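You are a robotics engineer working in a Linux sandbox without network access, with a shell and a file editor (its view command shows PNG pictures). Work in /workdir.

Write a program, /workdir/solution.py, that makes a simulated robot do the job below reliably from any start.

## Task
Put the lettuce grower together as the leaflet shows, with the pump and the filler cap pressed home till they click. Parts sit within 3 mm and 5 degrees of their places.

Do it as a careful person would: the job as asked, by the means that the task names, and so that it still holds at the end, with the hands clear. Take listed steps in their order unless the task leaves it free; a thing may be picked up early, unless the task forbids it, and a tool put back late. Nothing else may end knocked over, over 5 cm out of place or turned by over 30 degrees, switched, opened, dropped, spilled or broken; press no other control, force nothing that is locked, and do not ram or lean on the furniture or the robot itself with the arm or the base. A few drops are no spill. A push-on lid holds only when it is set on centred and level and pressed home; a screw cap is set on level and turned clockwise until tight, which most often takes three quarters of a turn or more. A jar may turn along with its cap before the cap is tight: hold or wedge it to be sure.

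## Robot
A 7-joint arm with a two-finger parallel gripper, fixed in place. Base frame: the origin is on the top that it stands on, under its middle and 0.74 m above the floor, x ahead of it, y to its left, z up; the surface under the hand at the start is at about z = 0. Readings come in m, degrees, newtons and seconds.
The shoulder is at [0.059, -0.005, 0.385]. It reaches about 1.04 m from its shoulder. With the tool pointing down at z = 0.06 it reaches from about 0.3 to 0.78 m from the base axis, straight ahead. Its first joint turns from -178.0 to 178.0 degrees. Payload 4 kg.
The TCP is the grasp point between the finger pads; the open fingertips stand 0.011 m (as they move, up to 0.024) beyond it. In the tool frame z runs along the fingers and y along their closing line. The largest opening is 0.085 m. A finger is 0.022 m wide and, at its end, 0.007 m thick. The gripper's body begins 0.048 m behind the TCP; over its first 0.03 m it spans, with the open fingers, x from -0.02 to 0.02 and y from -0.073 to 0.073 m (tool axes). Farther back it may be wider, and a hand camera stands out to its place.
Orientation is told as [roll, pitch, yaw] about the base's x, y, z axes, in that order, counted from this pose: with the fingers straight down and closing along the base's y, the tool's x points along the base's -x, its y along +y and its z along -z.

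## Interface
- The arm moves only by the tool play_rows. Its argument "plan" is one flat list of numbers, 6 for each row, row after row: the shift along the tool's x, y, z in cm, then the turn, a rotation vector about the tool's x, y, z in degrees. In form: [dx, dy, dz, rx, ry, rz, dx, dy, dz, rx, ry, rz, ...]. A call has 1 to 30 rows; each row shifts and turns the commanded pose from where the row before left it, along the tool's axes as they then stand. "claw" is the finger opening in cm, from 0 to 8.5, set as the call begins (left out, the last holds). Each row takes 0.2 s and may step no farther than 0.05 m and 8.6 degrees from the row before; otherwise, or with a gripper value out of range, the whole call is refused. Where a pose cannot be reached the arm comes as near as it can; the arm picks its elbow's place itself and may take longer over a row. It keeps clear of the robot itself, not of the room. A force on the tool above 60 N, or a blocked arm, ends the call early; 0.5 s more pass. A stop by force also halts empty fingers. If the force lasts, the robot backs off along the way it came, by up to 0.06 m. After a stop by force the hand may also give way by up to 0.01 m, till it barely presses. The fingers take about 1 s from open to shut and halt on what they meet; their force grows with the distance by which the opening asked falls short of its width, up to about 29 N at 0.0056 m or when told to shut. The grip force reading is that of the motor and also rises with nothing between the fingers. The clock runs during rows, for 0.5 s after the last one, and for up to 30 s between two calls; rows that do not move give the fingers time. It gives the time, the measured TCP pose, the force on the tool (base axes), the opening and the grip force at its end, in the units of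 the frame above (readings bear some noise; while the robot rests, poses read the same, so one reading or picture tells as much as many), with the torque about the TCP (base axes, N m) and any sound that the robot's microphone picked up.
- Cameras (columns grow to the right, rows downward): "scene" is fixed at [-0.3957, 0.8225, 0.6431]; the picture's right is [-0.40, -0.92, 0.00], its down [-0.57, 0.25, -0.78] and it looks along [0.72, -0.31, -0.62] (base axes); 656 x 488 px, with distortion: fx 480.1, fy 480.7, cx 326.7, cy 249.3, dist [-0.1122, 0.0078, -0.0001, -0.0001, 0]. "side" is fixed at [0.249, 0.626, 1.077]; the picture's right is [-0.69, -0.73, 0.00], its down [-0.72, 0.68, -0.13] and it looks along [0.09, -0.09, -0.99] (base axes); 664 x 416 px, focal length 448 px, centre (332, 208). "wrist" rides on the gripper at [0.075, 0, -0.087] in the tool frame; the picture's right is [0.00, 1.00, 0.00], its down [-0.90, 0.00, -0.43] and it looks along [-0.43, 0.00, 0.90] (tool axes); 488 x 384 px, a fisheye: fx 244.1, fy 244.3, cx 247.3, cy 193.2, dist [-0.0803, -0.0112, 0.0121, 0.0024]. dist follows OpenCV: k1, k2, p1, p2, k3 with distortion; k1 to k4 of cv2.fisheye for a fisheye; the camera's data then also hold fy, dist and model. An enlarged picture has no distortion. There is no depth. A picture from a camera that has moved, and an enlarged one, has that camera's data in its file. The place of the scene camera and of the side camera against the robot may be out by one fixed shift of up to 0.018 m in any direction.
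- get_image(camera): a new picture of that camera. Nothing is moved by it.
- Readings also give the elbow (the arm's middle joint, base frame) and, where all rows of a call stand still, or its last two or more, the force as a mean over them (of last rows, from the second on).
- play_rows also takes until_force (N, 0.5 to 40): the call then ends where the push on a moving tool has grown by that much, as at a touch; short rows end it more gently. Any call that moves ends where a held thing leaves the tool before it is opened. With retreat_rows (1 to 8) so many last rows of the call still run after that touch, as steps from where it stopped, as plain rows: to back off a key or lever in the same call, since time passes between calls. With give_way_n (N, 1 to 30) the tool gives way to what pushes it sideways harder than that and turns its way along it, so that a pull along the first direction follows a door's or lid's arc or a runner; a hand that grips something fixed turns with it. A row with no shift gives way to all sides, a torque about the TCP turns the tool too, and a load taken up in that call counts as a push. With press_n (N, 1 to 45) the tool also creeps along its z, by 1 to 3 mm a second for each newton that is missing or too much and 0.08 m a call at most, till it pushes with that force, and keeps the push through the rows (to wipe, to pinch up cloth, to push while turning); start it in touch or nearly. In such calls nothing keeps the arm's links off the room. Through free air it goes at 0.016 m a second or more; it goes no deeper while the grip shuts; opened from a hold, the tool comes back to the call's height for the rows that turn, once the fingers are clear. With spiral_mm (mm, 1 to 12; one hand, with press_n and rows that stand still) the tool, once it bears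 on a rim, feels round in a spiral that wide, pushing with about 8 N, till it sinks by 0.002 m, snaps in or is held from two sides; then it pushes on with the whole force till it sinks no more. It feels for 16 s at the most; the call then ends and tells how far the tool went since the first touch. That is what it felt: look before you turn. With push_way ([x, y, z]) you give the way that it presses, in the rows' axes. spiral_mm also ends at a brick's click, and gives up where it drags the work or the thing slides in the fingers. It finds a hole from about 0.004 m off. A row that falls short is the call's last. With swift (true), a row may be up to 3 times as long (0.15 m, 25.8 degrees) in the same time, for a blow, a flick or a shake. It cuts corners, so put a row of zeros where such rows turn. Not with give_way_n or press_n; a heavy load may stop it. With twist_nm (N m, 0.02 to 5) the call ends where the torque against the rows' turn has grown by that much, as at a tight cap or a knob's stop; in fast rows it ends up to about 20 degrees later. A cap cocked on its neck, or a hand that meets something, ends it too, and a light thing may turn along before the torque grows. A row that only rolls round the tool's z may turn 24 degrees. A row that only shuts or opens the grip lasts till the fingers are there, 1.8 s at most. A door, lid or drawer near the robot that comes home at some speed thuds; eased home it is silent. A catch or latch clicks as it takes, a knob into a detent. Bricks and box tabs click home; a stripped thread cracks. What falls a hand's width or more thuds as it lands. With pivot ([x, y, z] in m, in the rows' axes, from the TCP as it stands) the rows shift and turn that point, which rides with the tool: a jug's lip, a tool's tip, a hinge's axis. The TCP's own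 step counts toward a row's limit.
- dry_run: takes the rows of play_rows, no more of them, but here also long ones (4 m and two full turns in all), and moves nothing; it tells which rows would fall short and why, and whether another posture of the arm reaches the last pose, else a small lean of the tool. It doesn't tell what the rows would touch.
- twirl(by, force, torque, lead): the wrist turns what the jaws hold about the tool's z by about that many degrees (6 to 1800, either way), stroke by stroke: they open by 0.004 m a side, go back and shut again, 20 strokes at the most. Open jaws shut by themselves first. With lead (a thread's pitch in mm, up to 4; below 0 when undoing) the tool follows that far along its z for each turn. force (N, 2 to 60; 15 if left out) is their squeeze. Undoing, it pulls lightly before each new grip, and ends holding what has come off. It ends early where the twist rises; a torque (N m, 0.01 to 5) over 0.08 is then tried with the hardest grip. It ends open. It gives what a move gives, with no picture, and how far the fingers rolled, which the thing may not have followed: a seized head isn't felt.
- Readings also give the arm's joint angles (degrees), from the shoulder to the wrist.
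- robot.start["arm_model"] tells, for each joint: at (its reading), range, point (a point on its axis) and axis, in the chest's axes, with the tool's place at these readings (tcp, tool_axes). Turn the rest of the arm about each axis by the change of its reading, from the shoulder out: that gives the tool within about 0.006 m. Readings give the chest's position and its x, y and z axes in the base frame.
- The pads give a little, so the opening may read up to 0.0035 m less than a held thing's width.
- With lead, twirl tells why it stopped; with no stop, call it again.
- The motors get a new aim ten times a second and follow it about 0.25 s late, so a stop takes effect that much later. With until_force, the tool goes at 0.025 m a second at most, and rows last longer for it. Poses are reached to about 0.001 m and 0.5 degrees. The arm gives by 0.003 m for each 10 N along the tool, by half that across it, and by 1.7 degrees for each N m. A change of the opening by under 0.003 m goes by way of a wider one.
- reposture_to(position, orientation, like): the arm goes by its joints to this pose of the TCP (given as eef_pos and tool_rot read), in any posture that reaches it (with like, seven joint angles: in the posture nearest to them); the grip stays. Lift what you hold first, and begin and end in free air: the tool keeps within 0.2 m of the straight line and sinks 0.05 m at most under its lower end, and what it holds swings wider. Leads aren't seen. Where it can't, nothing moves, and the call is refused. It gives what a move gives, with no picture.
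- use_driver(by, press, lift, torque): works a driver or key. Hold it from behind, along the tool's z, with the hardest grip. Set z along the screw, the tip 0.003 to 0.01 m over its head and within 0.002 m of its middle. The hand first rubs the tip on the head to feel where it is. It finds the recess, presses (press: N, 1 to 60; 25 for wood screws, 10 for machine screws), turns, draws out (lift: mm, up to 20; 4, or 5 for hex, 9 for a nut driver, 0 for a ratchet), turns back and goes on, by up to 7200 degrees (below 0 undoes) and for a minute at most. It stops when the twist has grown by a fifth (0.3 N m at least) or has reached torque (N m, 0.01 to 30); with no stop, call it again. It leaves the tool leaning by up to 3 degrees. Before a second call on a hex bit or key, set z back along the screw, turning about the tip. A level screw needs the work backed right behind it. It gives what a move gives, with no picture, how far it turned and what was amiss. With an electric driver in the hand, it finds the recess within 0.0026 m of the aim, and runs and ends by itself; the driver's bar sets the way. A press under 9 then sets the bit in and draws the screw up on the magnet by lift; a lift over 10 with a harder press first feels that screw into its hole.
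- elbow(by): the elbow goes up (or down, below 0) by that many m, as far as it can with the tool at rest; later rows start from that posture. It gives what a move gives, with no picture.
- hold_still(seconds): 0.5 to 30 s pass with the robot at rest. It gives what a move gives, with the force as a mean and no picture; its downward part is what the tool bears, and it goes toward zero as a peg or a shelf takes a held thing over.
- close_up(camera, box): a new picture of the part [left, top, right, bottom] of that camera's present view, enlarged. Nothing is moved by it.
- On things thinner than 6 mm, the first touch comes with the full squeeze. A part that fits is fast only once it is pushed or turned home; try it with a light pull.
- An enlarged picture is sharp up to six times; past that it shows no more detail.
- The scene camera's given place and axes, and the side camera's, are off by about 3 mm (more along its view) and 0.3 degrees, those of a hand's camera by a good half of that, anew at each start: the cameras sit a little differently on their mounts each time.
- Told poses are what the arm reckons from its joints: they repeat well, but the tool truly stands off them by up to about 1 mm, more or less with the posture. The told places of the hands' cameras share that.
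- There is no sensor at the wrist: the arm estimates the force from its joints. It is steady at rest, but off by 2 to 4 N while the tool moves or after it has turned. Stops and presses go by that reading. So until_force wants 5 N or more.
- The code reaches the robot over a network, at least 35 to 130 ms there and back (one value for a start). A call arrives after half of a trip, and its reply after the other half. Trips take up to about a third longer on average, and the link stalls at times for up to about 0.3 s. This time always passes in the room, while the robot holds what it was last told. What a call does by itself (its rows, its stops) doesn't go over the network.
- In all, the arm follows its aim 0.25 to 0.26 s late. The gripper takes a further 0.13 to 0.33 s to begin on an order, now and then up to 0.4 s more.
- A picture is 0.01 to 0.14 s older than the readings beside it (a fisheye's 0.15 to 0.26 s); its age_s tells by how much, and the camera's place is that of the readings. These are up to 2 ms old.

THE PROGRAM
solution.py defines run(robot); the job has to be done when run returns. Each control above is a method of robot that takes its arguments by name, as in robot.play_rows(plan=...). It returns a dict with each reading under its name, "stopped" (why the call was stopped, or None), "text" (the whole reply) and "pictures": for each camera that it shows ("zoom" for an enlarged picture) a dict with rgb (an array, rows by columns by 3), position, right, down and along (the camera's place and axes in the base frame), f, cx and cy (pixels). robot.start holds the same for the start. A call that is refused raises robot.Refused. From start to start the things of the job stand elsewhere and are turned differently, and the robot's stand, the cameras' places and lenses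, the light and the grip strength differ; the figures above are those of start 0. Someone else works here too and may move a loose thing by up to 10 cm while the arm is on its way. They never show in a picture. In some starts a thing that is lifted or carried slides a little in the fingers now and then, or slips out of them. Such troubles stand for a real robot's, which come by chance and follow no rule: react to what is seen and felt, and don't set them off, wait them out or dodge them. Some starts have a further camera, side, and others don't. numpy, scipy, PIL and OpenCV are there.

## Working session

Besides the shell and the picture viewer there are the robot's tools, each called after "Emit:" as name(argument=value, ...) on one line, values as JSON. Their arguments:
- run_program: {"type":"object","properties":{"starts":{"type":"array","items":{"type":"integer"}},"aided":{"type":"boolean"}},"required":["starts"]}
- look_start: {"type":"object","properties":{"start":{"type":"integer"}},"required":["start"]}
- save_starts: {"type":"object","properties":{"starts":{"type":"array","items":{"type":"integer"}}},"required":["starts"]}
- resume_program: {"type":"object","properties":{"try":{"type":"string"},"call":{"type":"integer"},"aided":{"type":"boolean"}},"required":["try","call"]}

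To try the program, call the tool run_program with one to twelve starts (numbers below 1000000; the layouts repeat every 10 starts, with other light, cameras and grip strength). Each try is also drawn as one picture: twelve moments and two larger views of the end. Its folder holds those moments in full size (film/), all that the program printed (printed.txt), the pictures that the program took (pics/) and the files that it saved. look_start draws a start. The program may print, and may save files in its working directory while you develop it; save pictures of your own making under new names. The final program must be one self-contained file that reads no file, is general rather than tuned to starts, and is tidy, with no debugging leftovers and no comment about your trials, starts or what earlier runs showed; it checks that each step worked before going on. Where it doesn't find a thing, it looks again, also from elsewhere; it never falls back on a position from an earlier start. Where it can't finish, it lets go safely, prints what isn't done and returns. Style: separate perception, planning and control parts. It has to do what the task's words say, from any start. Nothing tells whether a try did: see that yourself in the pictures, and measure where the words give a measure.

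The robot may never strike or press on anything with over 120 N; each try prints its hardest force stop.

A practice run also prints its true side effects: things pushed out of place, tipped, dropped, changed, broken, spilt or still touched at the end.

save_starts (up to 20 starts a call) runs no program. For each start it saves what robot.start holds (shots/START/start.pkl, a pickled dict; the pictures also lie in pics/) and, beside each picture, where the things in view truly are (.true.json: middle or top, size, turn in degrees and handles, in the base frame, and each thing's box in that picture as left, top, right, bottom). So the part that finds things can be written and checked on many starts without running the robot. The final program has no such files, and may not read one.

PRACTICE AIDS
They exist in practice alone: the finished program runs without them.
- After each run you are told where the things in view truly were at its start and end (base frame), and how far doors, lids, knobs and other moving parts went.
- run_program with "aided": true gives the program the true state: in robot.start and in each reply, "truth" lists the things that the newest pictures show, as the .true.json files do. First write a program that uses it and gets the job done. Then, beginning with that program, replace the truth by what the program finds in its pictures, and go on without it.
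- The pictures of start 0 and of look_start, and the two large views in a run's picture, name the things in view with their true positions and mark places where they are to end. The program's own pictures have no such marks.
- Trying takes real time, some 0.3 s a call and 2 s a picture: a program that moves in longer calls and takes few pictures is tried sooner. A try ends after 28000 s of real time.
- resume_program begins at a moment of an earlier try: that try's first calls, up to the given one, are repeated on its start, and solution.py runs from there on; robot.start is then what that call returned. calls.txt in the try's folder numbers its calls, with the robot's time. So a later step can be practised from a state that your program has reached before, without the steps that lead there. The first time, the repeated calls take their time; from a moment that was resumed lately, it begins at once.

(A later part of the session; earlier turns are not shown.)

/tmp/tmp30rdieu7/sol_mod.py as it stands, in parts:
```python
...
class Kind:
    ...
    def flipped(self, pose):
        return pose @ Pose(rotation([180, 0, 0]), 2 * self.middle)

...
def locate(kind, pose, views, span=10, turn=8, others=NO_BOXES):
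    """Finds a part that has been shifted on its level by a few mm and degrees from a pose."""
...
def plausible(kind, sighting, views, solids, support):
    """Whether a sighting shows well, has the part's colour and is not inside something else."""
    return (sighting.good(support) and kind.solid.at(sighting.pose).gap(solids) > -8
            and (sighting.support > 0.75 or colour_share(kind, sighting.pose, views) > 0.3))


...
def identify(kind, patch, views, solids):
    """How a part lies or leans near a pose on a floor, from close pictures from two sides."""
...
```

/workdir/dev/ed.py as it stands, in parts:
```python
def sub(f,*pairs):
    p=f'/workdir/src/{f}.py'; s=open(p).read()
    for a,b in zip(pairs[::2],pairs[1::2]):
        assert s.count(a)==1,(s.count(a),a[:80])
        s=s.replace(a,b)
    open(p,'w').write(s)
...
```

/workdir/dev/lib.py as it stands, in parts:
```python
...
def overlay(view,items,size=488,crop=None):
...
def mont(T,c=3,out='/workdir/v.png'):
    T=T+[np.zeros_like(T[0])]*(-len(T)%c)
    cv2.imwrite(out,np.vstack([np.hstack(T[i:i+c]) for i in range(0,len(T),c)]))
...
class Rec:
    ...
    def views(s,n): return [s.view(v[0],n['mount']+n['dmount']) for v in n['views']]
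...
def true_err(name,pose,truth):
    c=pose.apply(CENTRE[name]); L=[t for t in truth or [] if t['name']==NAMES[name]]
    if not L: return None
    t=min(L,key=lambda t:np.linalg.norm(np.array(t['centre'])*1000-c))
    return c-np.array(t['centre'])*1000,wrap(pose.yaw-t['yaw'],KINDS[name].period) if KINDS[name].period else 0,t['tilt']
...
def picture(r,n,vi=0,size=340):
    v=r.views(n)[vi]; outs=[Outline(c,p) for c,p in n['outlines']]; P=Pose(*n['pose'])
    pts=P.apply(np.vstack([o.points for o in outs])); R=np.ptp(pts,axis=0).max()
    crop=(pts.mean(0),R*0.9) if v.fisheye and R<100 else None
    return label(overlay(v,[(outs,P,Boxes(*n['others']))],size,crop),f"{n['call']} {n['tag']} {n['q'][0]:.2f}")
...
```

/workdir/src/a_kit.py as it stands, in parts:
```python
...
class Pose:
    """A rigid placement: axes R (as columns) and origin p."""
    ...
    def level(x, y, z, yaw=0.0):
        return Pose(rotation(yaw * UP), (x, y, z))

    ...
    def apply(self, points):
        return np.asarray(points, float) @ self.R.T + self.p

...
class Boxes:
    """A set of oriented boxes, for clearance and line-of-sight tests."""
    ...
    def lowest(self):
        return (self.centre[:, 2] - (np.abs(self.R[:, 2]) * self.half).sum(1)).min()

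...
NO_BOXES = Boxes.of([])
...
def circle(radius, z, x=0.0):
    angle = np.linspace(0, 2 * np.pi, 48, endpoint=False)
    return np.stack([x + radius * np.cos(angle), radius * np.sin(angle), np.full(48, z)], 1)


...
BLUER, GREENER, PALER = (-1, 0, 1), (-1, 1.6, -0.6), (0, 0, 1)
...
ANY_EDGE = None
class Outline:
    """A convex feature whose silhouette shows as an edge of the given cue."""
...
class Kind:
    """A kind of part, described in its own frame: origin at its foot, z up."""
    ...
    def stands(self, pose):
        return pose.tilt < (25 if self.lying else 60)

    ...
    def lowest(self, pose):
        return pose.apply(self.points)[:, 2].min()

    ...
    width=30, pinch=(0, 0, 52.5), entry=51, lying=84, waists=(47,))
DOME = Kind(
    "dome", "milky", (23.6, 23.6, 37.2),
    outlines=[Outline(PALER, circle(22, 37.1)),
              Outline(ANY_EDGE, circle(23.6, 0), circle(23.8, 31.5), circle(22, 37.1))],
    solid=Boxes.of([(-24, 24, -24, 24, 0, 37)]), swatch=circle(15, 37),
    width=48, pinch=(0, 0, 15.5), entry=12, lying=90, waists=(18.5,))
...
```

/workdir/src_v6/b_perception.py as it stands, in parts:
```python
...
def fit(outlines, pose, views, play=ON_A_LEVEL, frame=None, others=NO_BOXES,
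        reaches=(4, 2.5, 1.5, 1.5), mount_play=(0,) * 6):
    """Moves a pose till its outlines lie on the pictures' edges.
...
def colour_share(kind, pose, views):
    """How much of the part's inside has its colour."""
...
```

```bash
cd /workdir/dev; cat > t_dome.py <<'EOF'
from lib import *
r=Rec('067_start30127'); T=[]
for n in r.notes:
    if n['tag'] in('found dome','set down') and 260<n['call']<620:
        if n['tag']=='set down':
            s=n['snap']; P=Pose(*s['aim'])@Pose(*s['in_hand']); print(n['call'],'set down axis',P.R[:,2].round(2).tolist(),'at',P.p); continue
        P=Pose(*n['pose']); print(n['call'],'   found axis',P.R[:,2].round(2).tolist(),'at',P.p,n['q'])
        if n['call'] in(265,290,344,406):
            for v in r.views(n): T.append(overlay(v,[],300,(P.apply(DOME.middle),42))); 
            T.append(picture(r,n,0,300)); T.append(picture(r,n,1,300))
mont(T,4)
EOF
python3 t_dome.py; sed -n 521,582p ../src/b_perception.py; grep -n "^class Kind" -A85 ../src/a_kit.py
```

```text
261    found axis [-0.43, 0.9, 0.0] at [-22.8 228.5  35.8] (np.float64(0.30303030303030304), np.float64(0.1955635721704847), 0.532258064516129)
265    found axis [0.0, 0.0, -1.0] at [602.4 352.1  49.1] (np.float64(0.8682170542635659), np.float64(0.8318384598706503), 0.9347826086956522)
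283 set down axis [-0.5, -0.87, 0.0] at [247.4 423.8  35.2]
290    found axis [0.51, 0.86, 0.0] at [231.7 391.7  35.8] (np.float64(0.5984251968503937), np.float64(0.3528079596080794), 1.0)
307 set down axis [0.01, -0.0, 1.0] at [351.1 408.4  15.2]
316    found axis [0.0, 0.0, -1.0] at [349.8 407.5  49.1] (np.float64(0.8333333333333334), np.float64(0.8127775529287187), 1.0)
335 set down axis [-1.0, 0.0, 0.0] at [369.2 408.   35.6]
344    found axis [1.0, -0.03, 0.0] at [333.2 408.2  35.8] (np.float64(0.6428571428571429), np.float64(0.3944506587770707), 1.0)
373 set down axis [0.0, -0.0, 1.0] at [465.4 408.   13.9]
380    found axis [0.0, 0.0, -1.0] at [466.2 407.1  49.1] (np.float64(0.8623188405797102), np.float64(0.7891440740666844), 1.0)
399 set down axis [-1.0, 0.0, 0.01] at [369.7 408.7  35.3]
406    found axis [1.0, -0.03, 0.0] at [335.1 410.9  35.8] (np.float64(0.6535433070866141), np.float64(0.4040800509341653), 1.0)
416    found axis [1.0, 0.0, 0.0] at [335.1 410.9  35.8] (np.float64(0.6456692913385826), np.float64(0.3736321461004506), 1.0)
420    found axis [0.0, 0.0, -1.0] at [-38.7 373.2  49.1] (np.float64(0.34782608695652173), np.float64(0.28284233575320944), 0.3333333333333333)
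425    found axis [-1.0, -0.05, 0.0] at [ 12.3 266.2  35.8] (np.float64(0.27419354838709675), np.float64(0.1867290980585578), 0.512396694214876)
444 set down axis [-0.0, 0.0, 1.0] at [465.9 406.6  13.7]
450    found axis [0.0, 0.0, -1.0] at [465.3 405.7  49.1] (np.float64(0.8115942028985508), np.float64(0.733620642916643), 1.0)
469 set down axis [-1.0, 0.0, -0.0] at [370.6 407.9  35.2]
476    found axis [1.0, -0.02, 0.0] at [336.3 410.   35.8] (np.float64(0.6031746031746031), np.float64(0.3397213714029848), 1.0)
502 set down axis [-0.01, -0.0, 1.0] at [465.8 407.9  15. ]
511    found axis [0.0, 0.0, -1.0] at [465.1 406.2  49.1] (np.float64(0.782608695652174), np.float64(0.7059603785307725), 1.0)
530 set down axis [-1.0, -0.0, 0.01] at [370.5 407.9  35. ]
537    found axis [1.0, -0.02, 0.0] at [335.8 408.   35.8] (np.float64(0.5634920634920635), np.float64(0.28026695020261244), 1.0)
563 set down axis [-0.0, -0.0, 1.0] at [465.4 407.7  15.5]
572    found axis [0.0, 0.0, -1.0] at [464.6 406.4  49.1] (np.float64(0.8043478260869565), np.float64(0.755420066696472), 1.0)
582    found axis [0.0, 0.0, -1.0] at [464.7 406.7  49.1] (np.float64(0.8333333333333334), np.float64(0.7584742340249032), 1.0)
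601 set down axis [-1.0, -0.0, 0.0] at [370.8 408.1  35.1]
608    found axis [-1.0, 0.02, 0.0] at [373.1 407.8  35.8] (np.float64(0.6614173228346457), np.float64(0.4403464567017215), 1.0)
        return [axes @ rotation(turn) for axes in resting_axes(kind, heading)[2:4] for turn in tips + rolls]
    return [tipped(turn, tilt) for tilt in range(15, 180, 15)
            for turn in np.linspace(0, 360, int(19 * np.sin(np.radians(tilt))) + 2)[1:]]


def best_placed(kind, poses, shifts, views, others, count):
    """Those few of the poses that match the pictures best, each at its best shift."""
    scored = []
    for pose in poses:
        frame = Pose(p=pose.apply(kind.middle))
        score = sweep(kind.outlines_at(pose)[:5], pose, views, shifts, frame, others, depth=3)
        scored.append((score.max(), pose.nudged(frame, shifts[score.argmax()])))
    return [pose for _, pose in sorted(scored, key=lambda entry: -entry[0])[:count]]


def merit(kind, sighting, views):
    """How likely a sighting is to be the part; only a long one can hang down over the table's edge."""
    possible = kind.lowest(sighting.pose) > (-50 if kind.period else -4)
    return (sighting.support * ramp(sighting.seen, 0, 0.45) * possible
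            + 0.3 * colour_share(kind, sighting.pose, views))


def find_resting(kind, patch, views, others):
    """The best sighting of a part that rests, any way up, on the level of a pose and near it."""
    poses = [kind.resting(axes, patch.p) for axes in resting_axes(kind, patch.yaw)]
    poses = best_placed(kind, poses, twist_grid((21, 3), (21, 3), 0, 0, 0, 0), views, others, 5)
    return max((locate(kind, pose, views, span=4, others=others) for pose in poses),
               key=lambda sighting: merit(kind, sighting, views))


def find_leaning(kind, patch, views, others):
    """The best sighting of a part that leans, at any height, near a pose."""
    poses = [Pose(axes, patch.p - axes @ kind.middle) for axes in leaning_axes(kind, patch.yaw)]
    shifts = twist_grid((20, 5), (20, 5), (30, 6), 0, 0, 0)
    poses = best_placed(kind, [pose.moved(30 * UP) for pose in poses], shifts, views, others, 5)
    return max((locate_freely(kind, pose, views, others) for pose in poses),
               key=lambda sighting: merit(kind, sighting, views))


def fallen_patches(kind, views, floors, solids, trail):
    """Level poses at which a part may have fallen, each with a sighting, the likeliest first."""
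    found = []
    for number, floor in enumerate(floors):
        z = floor.frame.p[2]
        for patch in colour_patches(kind, views, floor, z + min(kind.size), solids):
            if not any(higher.covers(patch.p) for higher in floors[:number]):
                sighting = find_resting(kind, patch.at_height(z), views, solids)
                distance = min((np.linalg.norm(patch.p - spot) for spot in trail), default=0)
                found.append((distance / 800 - merit(kind, sighting, views), patch.at_height(z), sighting))
    return [entry[1:] for entry in sorted(found, key=lambda entry: entry[0])]


def identify(kind, patch, views, solids):
    """How a part lies or leans near a pose on a floor, from close pictures from two sides."""
    resting = find_resting(kind, patch, views, solids)
    if resting.support > 0.8:
        return resting
    leaning = find_leaning(kind, patch, views, solids)
    return leaning if merit(kind, leaning, views) > merit(kind, resting, views) + 0.15 else resting


def way_up(kind, pose, view):
240:class Kind:
241-    """A kind of part, described in its own frame: origin at its foot, z up."""
242-    name: str
243-    colour: str
244-    size: tuple                 # half length, half width and height of its main body
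245-    outlines: list
246-    solid: Boxes
247-    swatch: np.ndarray          # points on it that have its colour
248-    period: float = 0.0         # the turn after which it looks the same; 0 if it is round
249-    width: float = 0.0          # its width between the fingers
250-    pinch: tuple = (0, 0, 0)    # where the fingertips end
251-    grip_yaws: tuple = ()       # yaws of the hand against the part, if it is not round
252-    leans: tuple = (0, 10, -10, 18, -18, 25, -25)
253-    holds: tuple = ()           # pinch, yaw and width of grips that can move it but not fit it
254-    entry: float = 0.0          # how far its foot goes past the mouth of its place
255-    clicks: bool = False
256-    lying: float = 0.0          # its tilt when it lies on its side; 0 if it cannot
257-    fallen: list = None         # its outlines when it does not stand upright
258-    waists: tuple = ()          # heights at which it is then gripped
259-    mouth: Outline = None       # what alone tells that it is upside down
260-
261-    def __post_init__(self):
262-        self.fallen = self.fallen or self.outlines
263-        self.points = (self.solid.corners() if self.period
264-                       else np.vstack([0 * UP, *(outline.points for outline in self.fallen)]))
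265-        self.middle = self.size[2] / 2 * UP
266-
267-    def stands(self, pose):
268-        return pose.tilt < (25 if self.lying else 60)
269-
270-    def outlines_at(self, pose):
271-        return self.outlines if self.stands(pose) else self.fallen
272-
273-    def has_heading(self, pose):
274-        """Whether a turn about the vertical changes how the part looks."""
275-        return bool(self.period) or 25 < pose.tilt < 155
276-
277-    def shift(self, a, b):
278-        """How far apart two poses of it are, in mm or, for a turn, in degrees that matter as much."""
279-        distance = np.linalg.norm(a.apply(self.middle) - b.apply(self.middle))
280-        return max(distance, a.apart(b)[1] * (1 if self.period else 0.3))
281-
282-    def flipped(self, pose):
283-        return pose @ Pose(rotation([180, 0, 0]), 2 * self.middle)
284-
285-    def lowest(self, pose):
286-        return pose.apply(self.points)[:, 2].min()
287-
288-    def resting(self, axes, spot):
289-        """The pose with these axes that has its middle over a spot and touches the level there."""
290-        pose = Pose(axes, spot - axes @ self.middle)
291-        return pose.moved((spot[2] - self.lowest(pose)) * UP)
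292-
293-
294-HOLES = (42.0, -28.0, -98.0)
295-SOCKET_Y = 75.0
296-SOCKET = Outline(PALER, oblong(17, 13, 4, 71, y=SOCKET_Y))
297-
298-TANK = Kind(
299-    "tank", "white", (140, 62, 78), period=360,
300-    outlines=[Outline(PALER, oblong(140, 62, 18, 78)),
301-              Outline(DARKER, oblong(137, 59, 15, 78)),
302-              SOCKET,
303-              Outline(BLUER, circle(24.5, 17, x=98), circle(24.5, 4, x=98))],
304-    solid=Boxes.of([(-140, 140, 58, 62, 0, 76), (-140, 140, -62, -58, 0, 76),
305-                    (136, 140, -62, 62, 0, 76), (-140, -136, -62, 62, 0, 76),
306-                    (-17, 17, 62, 88, 0, 70)]),
307-    swatch=oblong(90, 35, 10, 40))
308-DECK = Kind(
309-    "deck", "grey", (140, 62, 12), period=360,
310-    outlines=[Outline(DULLER, oblong(140, 62, 18, 11.7), oblong(140, 62, 18, 8)),
311-              Outline(GREENER, oblong(27.5, 2.5, 1, 30.5, 7.3, -43),
312-                      oblong(29, 3.8, 2, 29, 7.3, -43), oblong(29, 3.8, 2, 12, 7.3, -43))]
313-    + [Outline(ANY_EDGE, circle(19, 12, x=x)) for x in HOLES],
314-    solid=Boxes.of([(-140, 140, -62, 62, 0, 10), (-22, 36, -47, -39, 10, 30),
315-                    (92, 118, -13, 13, 10, 24)]),
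316-    swatch=oblong(125, 28, 10, 12),
317-    width=8, pinch=(7, -43, 13.5), grip_yaws=(180, 0), leans=(0, 10, -10), entry=8,
318-    holds=(((7, -43, 22), 90, 58),))
319-HOOD = Kind(
320-    "hood", "white", (112, 22, 25), period=360,
321-    outlines=[Outline(PALER, oblong(112, 22.2, 9, 25)),
322-              Outline(ANY_EDGE, oblong(16, 12, 3, 24.5, y=SOCKET_Y))]
323-    + [Outline(DARKER, oblong(1.4, 11.6, 1.3, 25.2, x=12.5 * (i + 0.5))) for i in range(-8, 8)],
324-    solid=Boxes.of([(-115, 115, -25, 25, 0, 24), (-17, 17, 25, 88, 0, 24)]),
325-    swatch=np.vstack([oblong(105, 17, 4, 25), oblong(10, 24, 8, 24, y=56)]),
```

View /workdir/v.png

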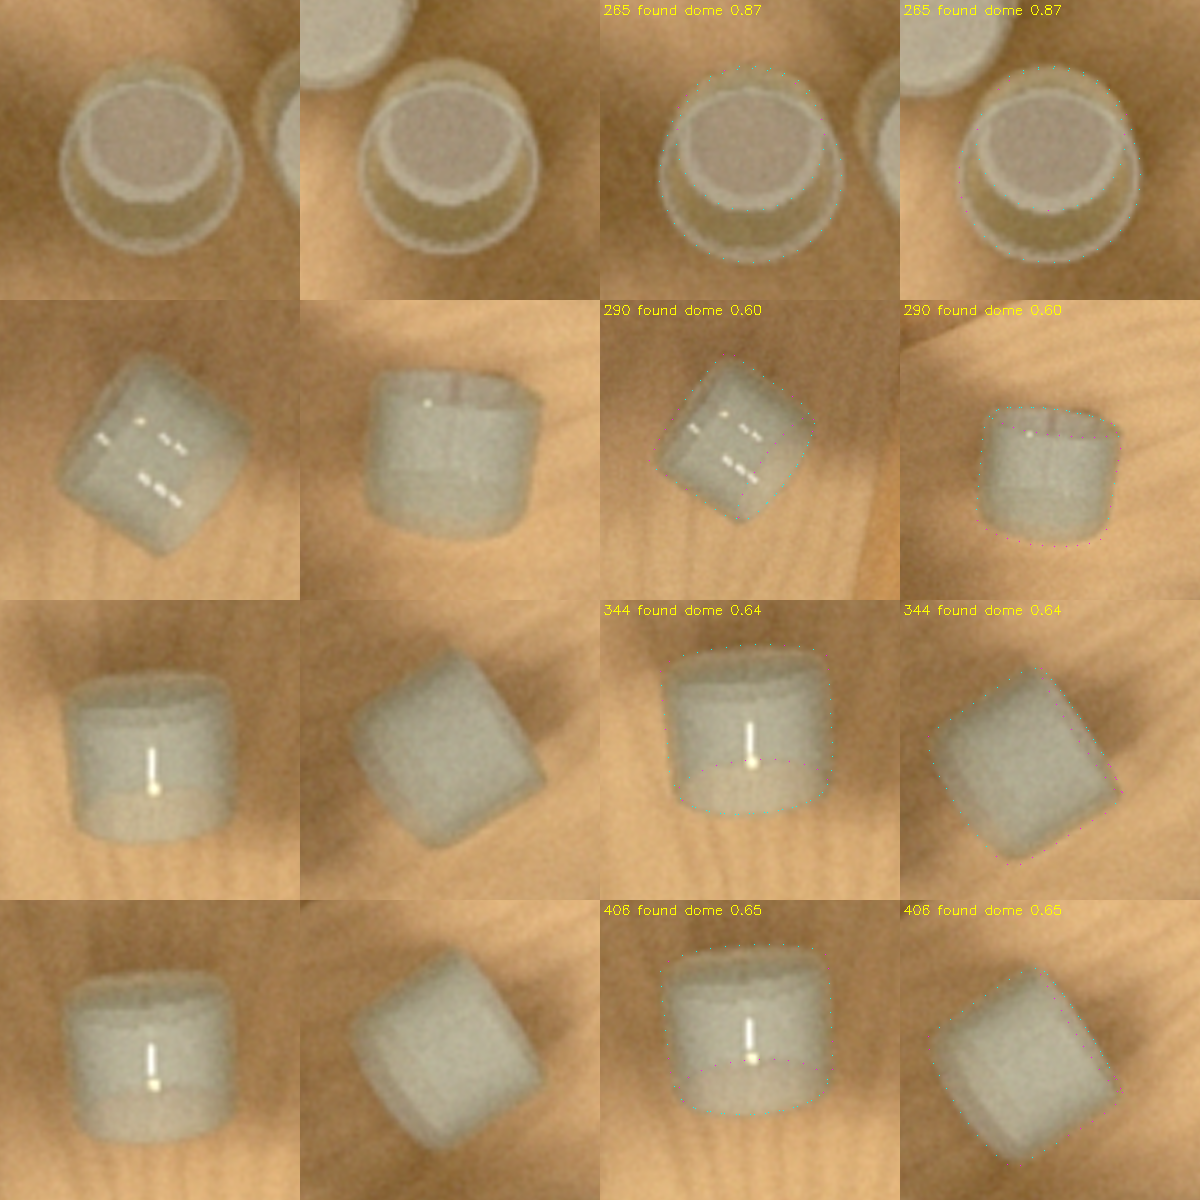

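```bash
cd /workdir/dev; python3 show.py 067_start30127 '^(60[0-9]|61[0-9]|62[0-9]|81[0-9]|820|94[0-9]|95[0-9]) ' | grep -v "base deck\|stock" | cut -c1-150; cat > t_dome2.py <<'EOF'
from lib import *
r=Rec('067_start30127'); T=[]
for n in r.notes:
    if n['tag'] in('refind dome','between dome','found dome') and 'pose' in n and abs(Pose(*n['pose']).tilt-90)<5 and Pose(*n['pose']).p[0]>100:
        P=Pose(*n['pose']); V=r.views(n)
        a=[fit([o],P,V,play=(1,1,0,0,0,1)) for o in DOME.outlines]
        F=DOME.flipped(P); b=[fit([o],F,V,play=(2,2,0,0,0,2)) for o in DOME.outlines]
        print(n['call'],n['tag'],'axis',P.R[:2,2].round(1),'s %.2f f %.2f'%n['q'][:2],'col %.2f'%colour_share(DOME,P,V),'disc/hull %.2f %.2f'%tuple(x.support for x in a),'flipped %.2f %.2f'%tuple(x.support for x in b))
        if n['tag']=='refind dome' and n['call']>590 and len(T)<6: T.append(picture(r,n,0,400))
mont(T,3)
EOF
python3 t_dome2.py; sed -n 1,232p ../src/b_perception.py
```

```text
 601 set down: -0.6 [-0.2, 1.1, 1.6]
 608 found dome        s0.66 f0.44 v1.00 err [0.1 0.1 0.8] y0.0 tilt 90.0/90
 613 refind dome       s0.61 f0.26 v1.00 err [0.2 1.3 0.8] y0.0 tilt 90.0/90
 613 mishap: the dome is not where it was
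 620 guess dome        s0.42 f0.35 v1.00 err [-1.9  2.1  0.8] y0.0 tilt 90.0/90
 624 found dome        s0.53 f0.38 v1.00 err [ 0.9 -0.5  0.8] y0.0 tilt 90.0/90
 624 guess dome        s0.48 f0.33 v0.45 err [ 29.2 -20.6   1.8] y0.0 tilt 90.0/0
 628 found dome        s0.30 f0.17 v1.00 err [ 68.4 -14.6  34.9] y0.0 tilt 32.2/0
 628 guess dome        s0.61 f0.22 v0.52 err [-362.6  105.3  -80.2] y0.0 tilt 90.0/0
 815 found dome        s0.68 f0.46 v1.00 err [-0.  -0.6  0.8] y0.0 tilt 90.0/90
 820 refind dome       s0.62 f0.34 v1.00 err [0.5 0.7 0.8] y0.0 tilt 90.0/90
 820 mishap: the dome is not where it was
 944 set down: -0.8 [1.4, -1.3, 1.7]
 951 found dome        s0.58 f0.35 v1.00 err [ 0.6 -1.1  0.8] y0.0 tilt 90.0/90
 955 refind dome       s0.47 f0.19 v1.00 err [ 1.4 -0.9  0.8] y0.0 tilt 90.0/90
 955 mishap: the dome is not where it was
calls 958 time 2098.9
290 found dome axis [0.5 0.9] s 0.60 f 0.35 col 0.79 disc/hull 0.47 0.65 flipped 0.16 0.81
294 refind dome axis [0.5 0.9] s 0.57 f 0.36 col 0.64 disc/hull 0.53 0.64 flipped 0.19 0.82
300 between dome axis [0.6 0.8] s 0.54 f 0.37 col 0.31 disc/hull 0.53 0.66 flipped 0.20 0.72
344 found dome axis [ 1. -0.] s 0.64 f 0.39 col 0.67 disc/hull 0.41 0.73 flipped 0.44 0.83
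351 refind dome axis [ 1. -0.] s 0.55 f 0.35 col 0.45 disc/hull 0.50 0.72 flipped 0.16 0.72
357 between dome axis [ 1.  -0.2] s 0.40 f 0.38 col 0.08 disc/hull 0.62 0.60 flipped 0.23 0.65
362 refind dome axis [ 1. -0.] s 0.55 f 0.37 col 0.46 disc/hull 0.45 0.70 flipped 0.22 0.79
406 found dome axis [ 1. -0.] s 0.65 f 0.40 col 0.74 disc/hull 0.44 0.77 flipped 0.51 0.80
416 found dome axis [1. 0.] s 0.65 f 0.37 col 0.80 disc/hull 0.50 0.74 flipped 0.51 0.83
432 refind dome axis [ 1. -0.] s 0.55 f 0.38 col 0.80 disc/hull 0.41 0.60 flipped 0.20 1.00
438 between dome axis [ 1. -0.] s 0.54 f 0.41 col 0.82 disc/hull 0.40 0.79 flipped 0.18 1.00
476 found dome axis [ 1. -0.] s 0.60 f 0.34 col 0.74 disc/hull 0.43 0.70 flipped 0.49 0.79
480 refind dome axis [ 1. -0.] s 0.52 f 0.26 col 0.59 disc/hull 0.47 0.63 flipped 0.22 0.69
486 between dome axis [ 1. -0.] s 0.32 f 0.23 col 0.22 disc/hull 0.31 0.42 flipped 0.16 0.45
491 refind dome axis [ 1. -0.] s 0.57 f 0.34 col 0.59 disc/hull 0.47 0.63 flipped 0.22 0.69
537 found dome axis [ 1. -0.] s 0.56 f 0.28 col 0.70 disc/hull 0.39 0.72 flipped 0.51 0.78
541 refind dome axis [ 1. -0.] s 0.53 f 0.34 col 0.56 disc/hull 0.49 0.61 flipped 0.36 0.62
547 between dome axis [ 1.  -0.1] s 0.35 f 0.13 col 0.17 disc/hull 0.33 0.36 flipped 0.25 0.35
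552 refind dome axis [ 1. -0.] s 0.49 f 0.24 col 0.55 disc/hull 0.41 0.60 flipped 0.37 0.65
608 found dome axis [-1.  0.] s 0.66 f 0.44 col 0.49 disc/hull 0.51 0.77 flipped 0.41 0.70
613 refind dome axis [-1.  0.] s 0.61 f 0.26 col 0.26 disc/hull 0.24 0.97 flipped 0.66 0.85
624 found dome axis [ 1. -0.] s 0.53 f 0.38 col 0.69 disc/hull 0.36 0.69 flipped 0.49 0.70
636 refind dome axis [ 1. -0.] s 0.48 f 0.29 col 0.76 disc/hull 0.28 0.58 flipped 0.00 0.95
642 between dome axis [ 1. -0.] s 0.57 f 0.45 col 0.77 disc/hull 0.42 0.74 flipped 0.20 1.00
682 found dome axis [ 1. -0.] s 0.62 f 0.38 col 0.62 disc/hull 0.45 0.71 flipped 0.42 0.74
689 refind dome axis [ 1. -0.] s 0.49 f 0.25 col 0.41 disc/hull 0.41 0.66 flipped 0.24 0.76
695 between dome axis [1. 0.] s 0.61 f 0.19 col 0.08 disc/hull 0.80 0.95 flipped 0.21 0.42
700 refind dome axis [ 1. -0.] s 0.47 f 0.28 col 0.40 disc/hull 0.42 0.62 flipped 0.26 0.77
744 found dome axis [ 1. -0.] s 0.56 f 0.33 col 0.73 disc/hull 0.41 0.66 flipped 0.51 0.83
748 refind dome axis [ 1. -0.] s 0.53 f 0.32 col 0.56 disc/hull 0.47 0.62 flipped 0.23 0.64
754 between dome axis [1.  0.2] s 0.51 f 0.28 col 0.26 disc/hull 0.36 0.66 flipped 0.17 0.49
759 refind dome axis [ 1. -0.] s 0.53 f 0.24 col 0.56 disc/hull 0.41 0.63 flipped 0.17 0.64
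815 found dome axis [-1.  0.] s 0.68 f 0.46 col 0.47 disc/hull 0.51 0.79 flipped 0.40 0.72
820 refind dome axis [-1.  0.] s 0.62 f 0.34 col 0.25 disc/hull 0.24 0.97 flipped 0.55 0.77
831 found dome axis [ 1. -0.] s 0.58 f 0.41 col 0.71 disc/hull 0.41 0.70 flipped 0.49 0.77
835 found dome axis [-0.2 -1. ] s 0.56 f 0.39 col 0.63 disc/hull 0.68 0.50 flipped 0.20 0.45
839 found dome axis [1.  0.1] s 0.26 f 0.17 col 0.33 disc/hull 0.22 0.33 flipped 0.12 0.33
843 refind dome axis [ 1. -0.] s 0.53 f 0.31 col 0.40 disc/hull 0.45 0.59 flipped 0.18 0.77
849 between dome axis [1.  0.1] s 0.67 f 0.21 col 0.07 disc/hull 0.76 0.96 flipped 0.20 0.47
854 refind dome axis [ 1. -0.] s 0.49 f 0.27 col 0.42 disc/hull 0.43 0.70 flipped 0.28 0.66
900 found dome axis [ 1. -0.] s 0.59 f 0.34 col 0.75 disc/hull 0.41 0.74 flipped 0.51 0.79
904 refind dome axis [ 1. -0.] s 0.52 f 0.31 col 0.55 disc/hull 0.49 0.58 flipped 0.30 0.59
910 between dome axis [1.  0.2] s 0.52 f 0.25 col 0.25 disc/hull 0.42 0.71 flipped 0.19 0.51
951 found dome axis [ 1. -0.] s 0.58 f 0.35 col 0.72 disc/hull 0.41 0.68 flipped 0.49 0.74
955 refind dome axis [ 1. -0.] s 0.47 f 0.19 col 0.57 disc/hull 0.38 0.56 flipped 0.30 0.65

# =============================================================================
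# Perception
# =============================================================================

class View:
    """One picture of the wrist camera, with the state of the hand when it was taken."""

    def __init__(self, picture, tool, width, mount):
        self.picture, self.tool, self.width, self.mount = picture, tool, width, mount
        axes = np.stack([picture["right"], picture["down"], picture["along"]], 1)
        self.told = Pose(axes, 1000 * np.asarray(picture["position"]))
        self.focal = picture["f"]
        self.fisheye = picture.get("model") == "fisheye"
        self.rgb = cv2.GaussianBlur(np.asarray(picture["rgb"], np.float32), (0, 0), 0.8)
        self.log = np.log(self.rgb + 25)
        self.blockers = finger_boxes(width).at(tool)
        self.colours = {}

    @property
    def mount_frame(self):
        return Pose(self.tool.R, self.told.p)

    @property
    def camera(self):
        return self.told.nudged(self.mount_frame, self.mount)

    def project(self, points):
        x, y, z = np.moveaxis(self.camera.inverse().apply(points), -1, 0)
        if self.fisheye:
            radius = np.hypot(x, y) + 1e-9
            angle = np.minimum(np.arctan2(radius, z), 1.4)
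            scale = angle * np.polyval([*self.picture["dist"][3::-1], 1], angle ** 2) / radius
        else:
            scale = 1 / np.maximum(z, 1.0)
        return np.stack([self.picture["cx"] - 0.5 + self.focal * x * scale,
                         self.picture["cy"] - 0.5
                         + self.picture.get("fy", self.focal) * y * scale], -1)

    def frames(self, points):
        """Which of the points fall within the picture."""
        pixels = self.project(points)
        size = np.array(self.rgb.shape[1::-1])
        inside = ((pixels > 3) & (pixels < size - 4)).all(-1)
        if self.fisheye:
            inside &= np.linalg.norm(pixels - size / 2, axis=-1) < 0.48 * size.max()
        return inside

    def sees(self, points, others=NO_BOXES):
        seen = self.frames(points)
        seen[seen] = ~(self.blockers + others).hide(self.camera.p, points[seen])
        return seen

    def match(self, colour, points):
        """How well the picture matches a colour at a two-dimensional array of points."""
        if colour not in self.colours:
            self.colours[colour] = colour_map(self, colour)
        return self.sample(self.colours[colour], points)

    def sample(self, image, points):
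        """The image's values at a two-dimensional array of points in space."""
        return read_pixels(image, self.project(points))


def read_pixels(image, pixels):
    pixels = pixels.astype(np.float32)
    return cv2.remap(image, pixels[..., 0], pixels[..., 1], cv2.INTER_LINEAR,
                     borderMode=cv2.BORDER_REPLICATE)


@dataclass(eq=False)
class Sighting:
    """A fitted pose and how well the pictures bear it out."""
    pose: Pose
    support: float = 0.0        # share of the visible outline that lies on an edge
    firmness: float = 0.0       # the same share, for the motion that the edges show least
    seen: float = 0.0           # share of the outline that is in view
    mount: np.ndarray = field(default_factory=lambda: np.zeros(6))

    @property
    def weight(self):
        return (self.support + self.firmness / 2) * ramp(self.seen, -0.1, 0.7)

    def good(self, support=0.6):
        return self.support >= support and self.firmness >= support / 2 and self.seen >= 0.15


def silhouette(outline, pose, view, others):
    """Visible points on an outline's silhouette, their outward normals and their share."""
    eye = view.camera.p
    points = pose.apply(outline.points)
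    if outline.breadth * view.focal < 3 * np.linalg.norm(points[0] - eye):
        return points[:0], points[:0], 0
    sight = unit(points - eye)
    axis = unit(sight.mean(0))
    across = unit(np.cross(axis, view.told.R[:, 0]))
    plane = np.stack([across, np.cross(axis, across)], 1)

    def flatten(things):
        rays = unit(things - eye)
        return rays @ plane / np.maximum(rays @ axis, 0.05)[:, None]

    hull = cv2.convexHull(flatten(points).astype(np.float32), returnPoints=False)[:, 0]
    loop = np.append(hull, hull[0])
    chords = np.linalg.norm(np.diff(sight[loop], axis=0), axis=1)
    arc = np.append(0, np.cumsum(chords + 1e-9))
    count = int(np.clip(arc[-1] * view.focal / 4, 8, 160))
    stations = (np.arange(count) + 0.5) * arc[-1] / count
    side = np.searchsorted(arc, stations) - 1
    start, end = points[loop[side]], points[loop[side + 1]]
    spots = start + (end - start) * ((stations - arc[side]) / np.diff(arc)[side])[:, None]
    normals = unit(np.cross(end - start, spots - eye))
    normals *= -np.sign(normals @ axis)[:, None]
    margin = 2.5 * np.linalg.norm(spots - eye, axis=1, keepdims=True) / min(view.focal, 300)
    seen = view.sees(spots + margin * normals, others) & view.sees(spots - margin * normals, others)
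    for piece in outline.merges_with:
        sides = ConvexHull(flatten(pose.apply(piece.points))).equations
        seen &= (flatten(spots + normals) @ sides[:, :2].T + sides[:, 2] > 0).any(1)
    return spots[seen], normals[seen], count


def edge_strength(change, cue):
    """How strongly a change of colour, taken from outside to inside, answers a cue."""
    if cue is not ANY_EDGE:
        return change @ np.array(cue, np.float32)
    shade = change.mean(-1, keepdims=True)
    return np.sqrt(shade[..., 0] ** 2 + 3 * ((change - shade) ** 2).sum(-1))


def find_edges(view, spots, normals, cue, reach):
    """Looks along the normals for edges.

    Gives their offsets in pixels (nan where there is none) and the rate at which
    each spot's image moves along its normal as the spot moves in space.
    """
    pixels = view.project(spots)
    rates = np.stack([view.project(spots + 0.1 * step) - pixels for step in np.eye(3)], 2) * 10
    along = unit((rates @ np.cross(normals, spots - view.camera.p)[..., None])[..., 0])
    outward = np.stack([along[:, 1], -along[:, 0]], 1)
    gradient = (outward[:, None] @ rates)[:, 0]
    sign = np.sign((gradient * normals).sum(1))[:, None]
    outward, gradient = outward * sign, gradient * sign
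    span = max(2.5, reach * np.median(np.linalg.norm(gradient, axis=1)))
    steps = np.arange(-np.ceil(span) - 1.5, np.ceil(span) + 1.6, 0.5)
    lines = pixels[:, None] + steps[:, None] * outward[:, None]
    profile = sum(read_pixels(view.rgb, lines + shift * along[:, None])
                  for shift in (-1.5, 0, 1.5)) / 3
    profile /= profile.mean(1, keepdims=True) + 25
    strength = edge_strength(profile[:, :-4] - profile[:, 4:], cue)
    steps = steps[2:-2]
    before, peak, after = strength[:, :-2], strength[:, 1:-1], strength[:, 2:]
    merit = np.where((peak >= before) & (peak > after) & (peak > 0.045), peak, 0)
    merit = merit * np.exp(-0.5 * (steps[1:-1] / span) ** 2)
    best = (np.arange(len(spots)), merit.argmax(1))
    curve = np.minimum((before - 2 * peak + after)[best], -1e-6)
    offsets = steps[1:-1][best[1]] + 0.25 * (before - after)[best] / curve
    return np.where(merit[best] > 0, offsets, np.nan), gradient


def twist_rates(gradient, spots, frame):
    """The image motion of the spots for each of a frame's three shifts and three turns."""
    return np.hstack([gradient @ frame.R,
                      np.radians(np.cross(spots - frame.p, gradient) @ frame.R)])


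ON_A_LEVEL = (10, 10, 0, 0, 0, 10)
MOUNT_PLAY = (2.5, 2.5, 2.5, 0.01, 0.01, 0.1)


def fit(outlines, pose, views, play=ON_A_LEVEL, frame=None, others=NO_BOXES,
        reaches=(4, 2.5, 1.5, 1.5), mount_play=(0,) * 6):
    """Moves a pose till its outlines lie on the pictures' edges.

    play tells how far it is expected to shift and turn in the frame, and
    mount_play how far the camera may sit off its told place on the hand.
    """
    frame = frame or pose
    spread = np.array([*play, *mount_play], float)
    free = spread > 0
    stiffness = np.diag(1 / spread[free] ** 2)
    change, fitted = np.zeros(12), pose
    for reach in reaches:
        offsets, rates, slack, total = [], [], [], 0
        for view, outline in itertools.product(views, outlines):
            spots, normals, count = silhouette(outline, fitted, view, others)
            total += count
            if len(spots) < 3:
                continue
            offset, gradient = find_edges(view, spots, normals, outline.cue, reach)
            rate = np.hstack([twist_rates(gradient, spots, frame),
                              -twist_rates(gradient, spots, view.mount_frame)])
            offsets.append(offset - rate[:, 6:] @ change[6:])
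            rates.append(rate[:, free])
            slack.append(np.maximum(1.0, 0.55 * np.linalg.norm(gradient, axis=1)))
        if not offsets:
            return Sighting(pose)
        offsets, rates, slack = np.concatenate(offsets), np.vstack(rates), np.concatenate(slack)
        found, offsets = np.isfinite(offsets), np.nan_to_num(offsets)
        step = np.zeros(free.sum())
        for _ in range(5):
            miss = (offsets - rates @ step) / slack
            weight = found / (1 + (miss / (0.6 * reach)) ** 2) ** 2 / slack ** 2
            step = np.linalg.solve(rates.T @ (rates * weight[:, None]) + stiffness,
                                   rates.T @ (weight * offsets) - stiffness @ change[free])
        change[free] += step
        fitted = pose.nudged(frame, change[:6])
    on_edge = found & (np.abs(offsets - rates @ step) < slack)
    rates = rates / slack[:, None]
    shown = rates[on_edge].T @ rates[on_edge]
    firmness = np.linalg.eigvals(np.linalg.solve(rates.T @ rates + stiffness, shown + stiffness))
    return Sighting(fitted, on_edge.mean(), firmness.real.min(), len(offsets) / total, change[6:])


def twist_grid(*axes):
    """Every combination of six ranges, each given as (limit, step) or as 0."""
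    ranges = [np.arange(-(a[0] // a[1]), a[0] // a[1] + 1) * a[1] if a else [0.0] for a in axes]
    return np.array(list(itertools.product(*ranges)), float)


def sweep(outlines, pose, views, twists, frame=None, others=NO_BOXES, depth=2.0):
    """The contrast across the outlines, from 0 to 1, for each candidate twist of a pose."""
    frame = frame or pose
    turns = frame.R @ rotation(twists[:, 3:])
    origins = frame.apply(twists[:, :3])[:, None]
    score, count = np.zeros(len(twists)), 1
    for view, outline in itertools.product(views, outlines):
        spots, normals, _ = silhouette(outline, pose, view, others)
        if len(spots) < 3:
            continue
        spots, normals = spots[::2], normals[::2]
        inner, outer = (
            view.sample(view.log, frame.inverse().apply(spots + way * normals)
```

View /workdir/v.png

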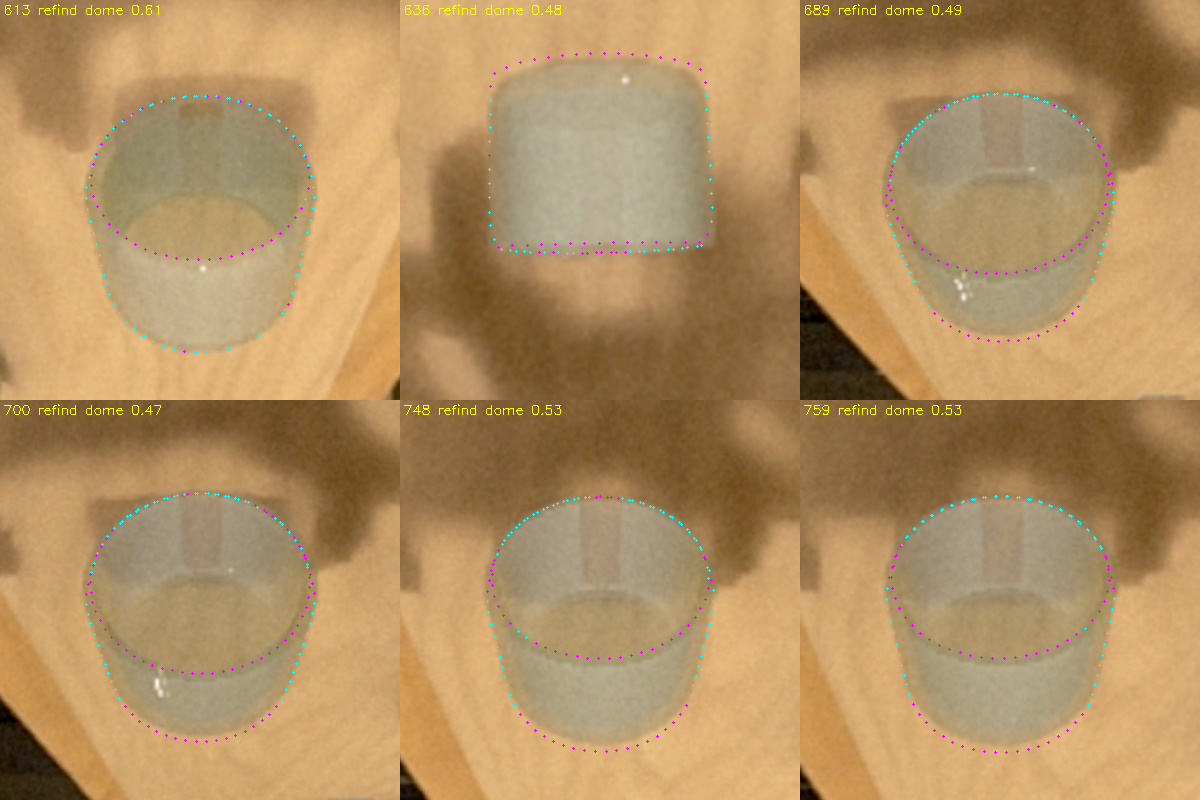

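```bash
cd /workdir/dev; sed -n 335,369p ../src/a_kit.py; python3 - <<'EOF'
from ed import *
sub('a_kit','''    fallen: list = None         # its outlines when it does not stand upright
''','''    fallen: list = None         # its outlines when it does not stand upright
    sideways: list = None       # and when it lies on its side, if these differ again
''',
'''        self.fallen = self.fallen or self.outlines
''','''        self.fallen = self.fallen or self.outlines
        self.sideways = self.sideways or self.fallen
''',
'''        return self.outlines if self.stands(pose) else self.fallen
''','''        if self.stands(pose):
            return self.outlines
        return self.sideways if 60 < pose.tilt < 120 else self.fallen
''',
'''DOME = Kind(
    "dome", "milky", (23.6, 23.6, 37.2),
    outlines=[Outline(PALER, circle(22, 37.1)),
              Outline(ANY_EDGE, circle(23.6, 0), circle(23.8, 31.5), circle(22, 37.1))],
''','''DOME_HULL = Outline(ANY_EDGE, circle(23.6, 0), circle(23.8, 31.5), circle(22, 37.1))
DOME = Kind(
    "dome", "milky", (23.6, 23.6, 37.2),
    outlines=[Outline(PALER, circle(22, 37.1)), DOME_HULL], sideways=[DOME_HULL],
''')
EOF
cat > t_dome3.py <<'EOF'
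from lib import *
import glob
from multiprocessing import Pool
def one(d):
    run=d.split('/')[-2]; out=[]
    try: r=Rec(run)
    except Exception: return out
    last=None
    for n in r.notes:
        if n['tag']=='found dome' and n.get('snap'):
            P=Pose(*n['pose']); V=r.views(n); e=true_err('dome',P,n['truth']); others=Boxes(*n['others'])
            z=DOME.lowest(P); patch=Pose.level(*P.apply(DOME.middle)[:2],z if abs(z-94)<3 or abs(z)<2 else 12,0)
            s=identify(DOME,patch,V,others); e2=true_err('dome',s.pose,n['truth'])
            F=locate(DOME,DOME.flipped(s.pose),V,span=4,others=others) if 60<s.pose.tilt<120 else None
            out.append(f"{run} {n['call']:4d} old s{n['q'][0]:.2f} t{P.tilt:3.0f} ax {P.R[:2,2].round(1)} | new s{s.support:.2f} f{s.firmness:.2f} c{colour_share(DOME,s.pose,V):.2f} t{s.pose.tilt:3.0f} ax {s.pose.R[:2,2].round(1)} flip {F.support if F else 0:.2f} pl {int(plausible(DOME,s,V,NO_BOXES,0.4))}"+(f" | err {np.linalg.norm(e2[0]):.0f} true t{e2[2]}" if e2 else ''))
    return out
if __name__=='__main__':
    D=[d for d in sorted(glob.glob('/workdir/runs/0[2-6]*/rec.pkl')) if b'found dome' in open(d,'rb').read()]
    with Pool(2) as P:
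        for o in P.imap(one,D): print('\n'.join(o))
EOF
time timeout 550 python3 t_dome3.py
```

```text
PUMP = Kind(
    "pump", "blue", (20, 20, 36),
    outlines=[Outline(BLUER, circle(20, 31.5), circle(16, 36)),
              Outline(DULLER, circle(20, 2.3), circle(20, 31.5), circle(16, 36))],
    solid=Boxes.of([(-20, 20, -20, 20, 0, 36), (-5, 5, -5, 5, 36, 48)]), swatch=circle(13, 36),
    width=40, pinch=(0, 0, 20), leans=(0, 10), entry=9, clicks=True,
    lying=90, waists=(20,),
    fallen=joined(Outline(DULLER, circle(19.7, 2.3), circle(19.7, 31.5), circle(16, 35)),
                  Outline(DULLER, circle(5, 36), circle(5, 48))))
CAP = Kind(
    "filler cap", "blue", (17.4, 17.4, 16),
    outlines=[Outline(BLUER, circle(17.4, 14.3), circle(17.1, 15.8)),
              Outline(DULLER, circle(17.4, 1), circle(17.4, 14.3), circle(17.1, 15.8))],
    solid=Boxes.of([(-17, 17, -17, 17, 0, 16)]), swatch=circle(11, 16),
    width=35, pinch=(0, 0, 3.5), leans=(0, 10, 18), entry=12, clicks=True,
    lying=90, waists=(15, 1), mouth=Outline(DARKER, circle(14.8, 0)),
    fallen=[Outline(cue, circle(17.4, 0), circle(17.4, 15.8)) for cue in (BLUER, DULLER)])
BASKET = Kind(
    "basket", "green", (24, 24, 55),
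    outlines=[Outline(DARKER, circle(16.9, 55.4)),
              Outline(GREENER, circle(24, 40.3), circle(24, 43.5), circle(19.4, 55.4))],
    solid=Boxes.of([(-17, 17, -17, 17, 0, 39), (-24, 24, -24, 24, 39, 42),
                    (-20, 20, -20, 20, 42, 54)]),
    swatch=circle(18, 52),
    width=40, pinch=(0, 0, 44.5), entry=38,
    lying=75, waists=(39,),
    fallen=joined(Outline(GREENER, circle(12, 0), circle(17.5, 40)),
                  Outline(GREENER, circle(24, 40.3), circle(24, 42.5)),
                  Outline(GREENER, circle(20, 43), circle(19.8, 55))))
POD = Kind(
    "pod", "brown", (14.8, 14.8, 62),
    outlines=[Outline(BROWNER, circle(9.8, 0), circle(14.9, 49.4), circle(14.9, 61.7))],
    solid=Boxes.of([(-15, 15, -15, 15, 0, 62)]), swatch=circle(9, 45),
    width=30, pinch=(0, 0, 52.5), entry=51, lying=84, waists=(47,))
DOME = Kind(
029_start31  395 old s0.89 t  0 ax [0. 0.] | new s0.89 f0.83 c1.00 t  0 ax [0. 0.] flip 0.00 pl 1 | err 2 true t0
029_start32  459 old s0.85 t  0 ax [0. 0.] | new s0.85 f0.75 c1.00 t  0 ax [0. 0.] flip 0.00 pl 1 | err 1 true t0
048_start65  285 old s0.82 t  0 ax [-0.  0.] | new s0.82 f0.72 c1.00 t  1 ax [-0.  0.] flip 0.00 pl 1 | err 4 true t0
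062_start37135  252 old s0.76 t  0 ax [0. 0.] | new s0.76 f0.67 c1.00 t  0 ax [0. 0.] flip 0.00 pl 1
067_start30127  261 old s0.30 t 90 ax [-0.4  0.9] | new s0.67 f0.07 c0.88 t100 ax [0. 1.] flip 0.82 pl 0 | err 383 true t0
067_start30127  265 old s0.87 t180 ax [0. 0.] | new s0.87 f0.83 c0.94 t180 ax [0. 0.] flip 0.00 pl 1 | err 1 true t180
067_start30127  290 old s0.60 t 90 ax [0.5 0.9] | new s0.69 f0.54 c0.75 t 90 ax [0.5 0.9] flip 0.70 pl 1 | err 1 true t90
067_start30127  316 old s0.83 t180 ax [0. 0.] | new s0.84 f0.81 c0.71 t180 ax [0. 0.] flip 0.00 pl 1 | err 2 true t180
067_start30127  344 old s0.64 t 90 ax [ 1. -0.] | new s0.76 f0.56 c0.63 t 90 ax [ 1. -0.] flip 0.74 pl 1 | err 1 true t90
067_start30127  380 old s0.86 t180 ax [0. 0.] | new s0.86 f0.79 c0.82 t180 ax [0. 0.] flip 0.00 pl 1 | err 1 true t180
067_start30127  406 old s0.65 t 90 ax [ 1. -0.] | new s0.77 f0.58 c0.70 t 90 ax [ 1. -0.] flip 0.80 pl 1 | err 1 true t90
067_start30127  416 old s0.65 t 90 ax [1. 0.] | new s0.73 f0.52 c0.75 t 90 ax [ 1. -0.] flip 0.79 pl 1 | err 1 true t90
067_start30127  420 old s0.35 t180 ax [0. 0.] | new s0.57 f0.30 c0.99 t 90 ax [-0.  1.] flip 0.49 pl 1 | err 397 true t90
067_start30127  425 old s0.27 t 90 ax [-1.  -0.1] | new s0.24 f0.17 c1.00 t 90 ax [-0.8 -0.6] flip 0.24 pl 0 | err 373 true t0
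067_start30127  450 old s0.81 t180 ax [0. 0.] | new s0.81 f0.73 c0.72 t180 ax [0. 0.] flip 0.00 pl 1 | err 1 true t180
067_start30127  476 old s0.60 t 90 ax [ 1. -0.] | new s0.72 f0.51 c0.70 t 90 ax [ 1. -0.] flip 0.77 pl 1 | err 2 true t90
067_start30127  511 old s0.78 t180 ax [0. 0.] | new s0.79 f0.71 c0.74 t180 ax [0. 0.] flip 0.00 pl 1 | err 1 true t180
067_start30127  537 old s0.56 t 90 ax [ 1. -0.] | new s0.70 f0.49 c0.67 t 90 ax [ 1. -0.] flip 0.72 pl 1 | err 1 true t90
067_start30127  572 old s0.80 t180 ax [0. 0.] | new s0.80 f0.75 c0.75 t180 ax [0. 0.] flip 0.00 pl 1 | err 2 true t180
067_start30127  582 old s0.83 t180 ax [0. 0.] | new s0.83 f0.76 c0.75 t180 ax [0. 0.] flip 0.00 pl 1 | err 2 true t180
067_start30127  608 old s0.66 t 90 ax [-1.  0.] | new s0.64 f0.45 c0.95 t 90 ax [-0.1 -1. ] flip 0.63 pl 1 | err 3 true t90
067_start30127  624 old s0.53 t 90 ax [ 1. -0.] | new s0.68 f0.51 c0.66 t 90 ax [ 1. -0.] flip 0.64 pl 1 | err 1 true t90
067_start30127  628 old s0.30 t 32 ax [-0.2 -0.5] | new s0.00 f0.00 c0.31 t180 ax [0. 0.] flip 0.00 pl 0 | err 104 true t0
067_start30127  632 old s0.33 t 90 ax [-1.  0.] | new s0.32 f0.26 c0.99 t 90 ax [-0.9 -0.3] flip 0.28 pl 0 | err 379 true t0
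067_start30127  654 old s0.81 t180 ax [0. 0.] | new s0.81 f0.80 c0.71 t180 ax [0. 0.] flip 0.00 pl 1 | err 1 true t180
067_start30127  682 old s0.62 t 90 ax [ 1. -0.] | new s0.78 f0.59 c0.36 t 90 ax [-1.  0.] flip 0.71 pl 1 | err 2 true t90
067_start30127  718 old s0.84 t180 ax [0. 0.] | new s0.83 f0.78 c0.81 t180 ax [0. 0.] flip 0.00 pl 1 | err 1 true t180
067_start30127  744 old s0.56 t 90 ax [ 1. -0.] | new s0.77 f0.56 c0.46 t 90 ax [-1.  0.] flip 0.68 pl 1 | err 1 true t90
067_start30127  779 old s0.84 t180 ax [0. 0.] | new s0.84 f0.77 c0.74 t180 ax [0. 0.] flip 0.00 pl 1 | err 2 true t180
067_start30127  789 old s0.87 t180 ax [0. 0.] | new s0.87 f0.82 c0.75 t180 ax [0. 0.] flip 0.00 pl 1 | err 2 true t180
067_start30127  815 old s0.68 t 90 ax [-1.  0.] | new s0.76 f0.64 c0.68 t 90 ax [ 1. -0.] flip 0.78 pl 1 | err 2 true t90
067_start30127  831 old s0.58 t 90 ax [ 1. -0.] | new s0.70 f0.50 c0.69 t 90 ax [ 1. -0.] flip 0.69 pl 1 | err 2 true t90
067_start30127  835 old s0.56 t 90 ax [-0.2 -1. ] | new s0.54 f0.35 c0.00 t 90 ax [-1.  0.] flip 0.54 pl 0 | err 172 true t0
067_start30127  839 old s0.26 t 90 ax [1.  0.1] | new s0.47 f0.36 c0.00 t 90 ax [-0. -1.] flip 0.40 pl 0 | err 93 true t0
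067_start30127  874 old s0.75 t180 ax [0. 0.] | new s0.75 f0.68 c0.71 t180 ax [0. 0.] flip 0.00 pl 1 | err 1 true t180
067_start30127  900 old s0.59 t 90 ax [ 1. -0.] | new s0.73 f0.58 c0.72 t 90 ax [ 1. -0.] flip 0.71 pl 1 | err 2 true t90
067_start30127  925 old s0.83 t180 ax [0. 0.] | new s0.83 f0.76 c0.77 t180 ax [0. 0.] flip 0.00 pl 1 | err 1 true t180
067_start30127  951 old s0.58 t 90 ax [ 1. -0.] | new s0.63 f0.48 c0.94 t 90 ax [-0.1 -1. ] flip 0.63 pl 1 | err 2 true t90
real	1m33.924s
user	1m35.856s
sys	0m2.933s
```

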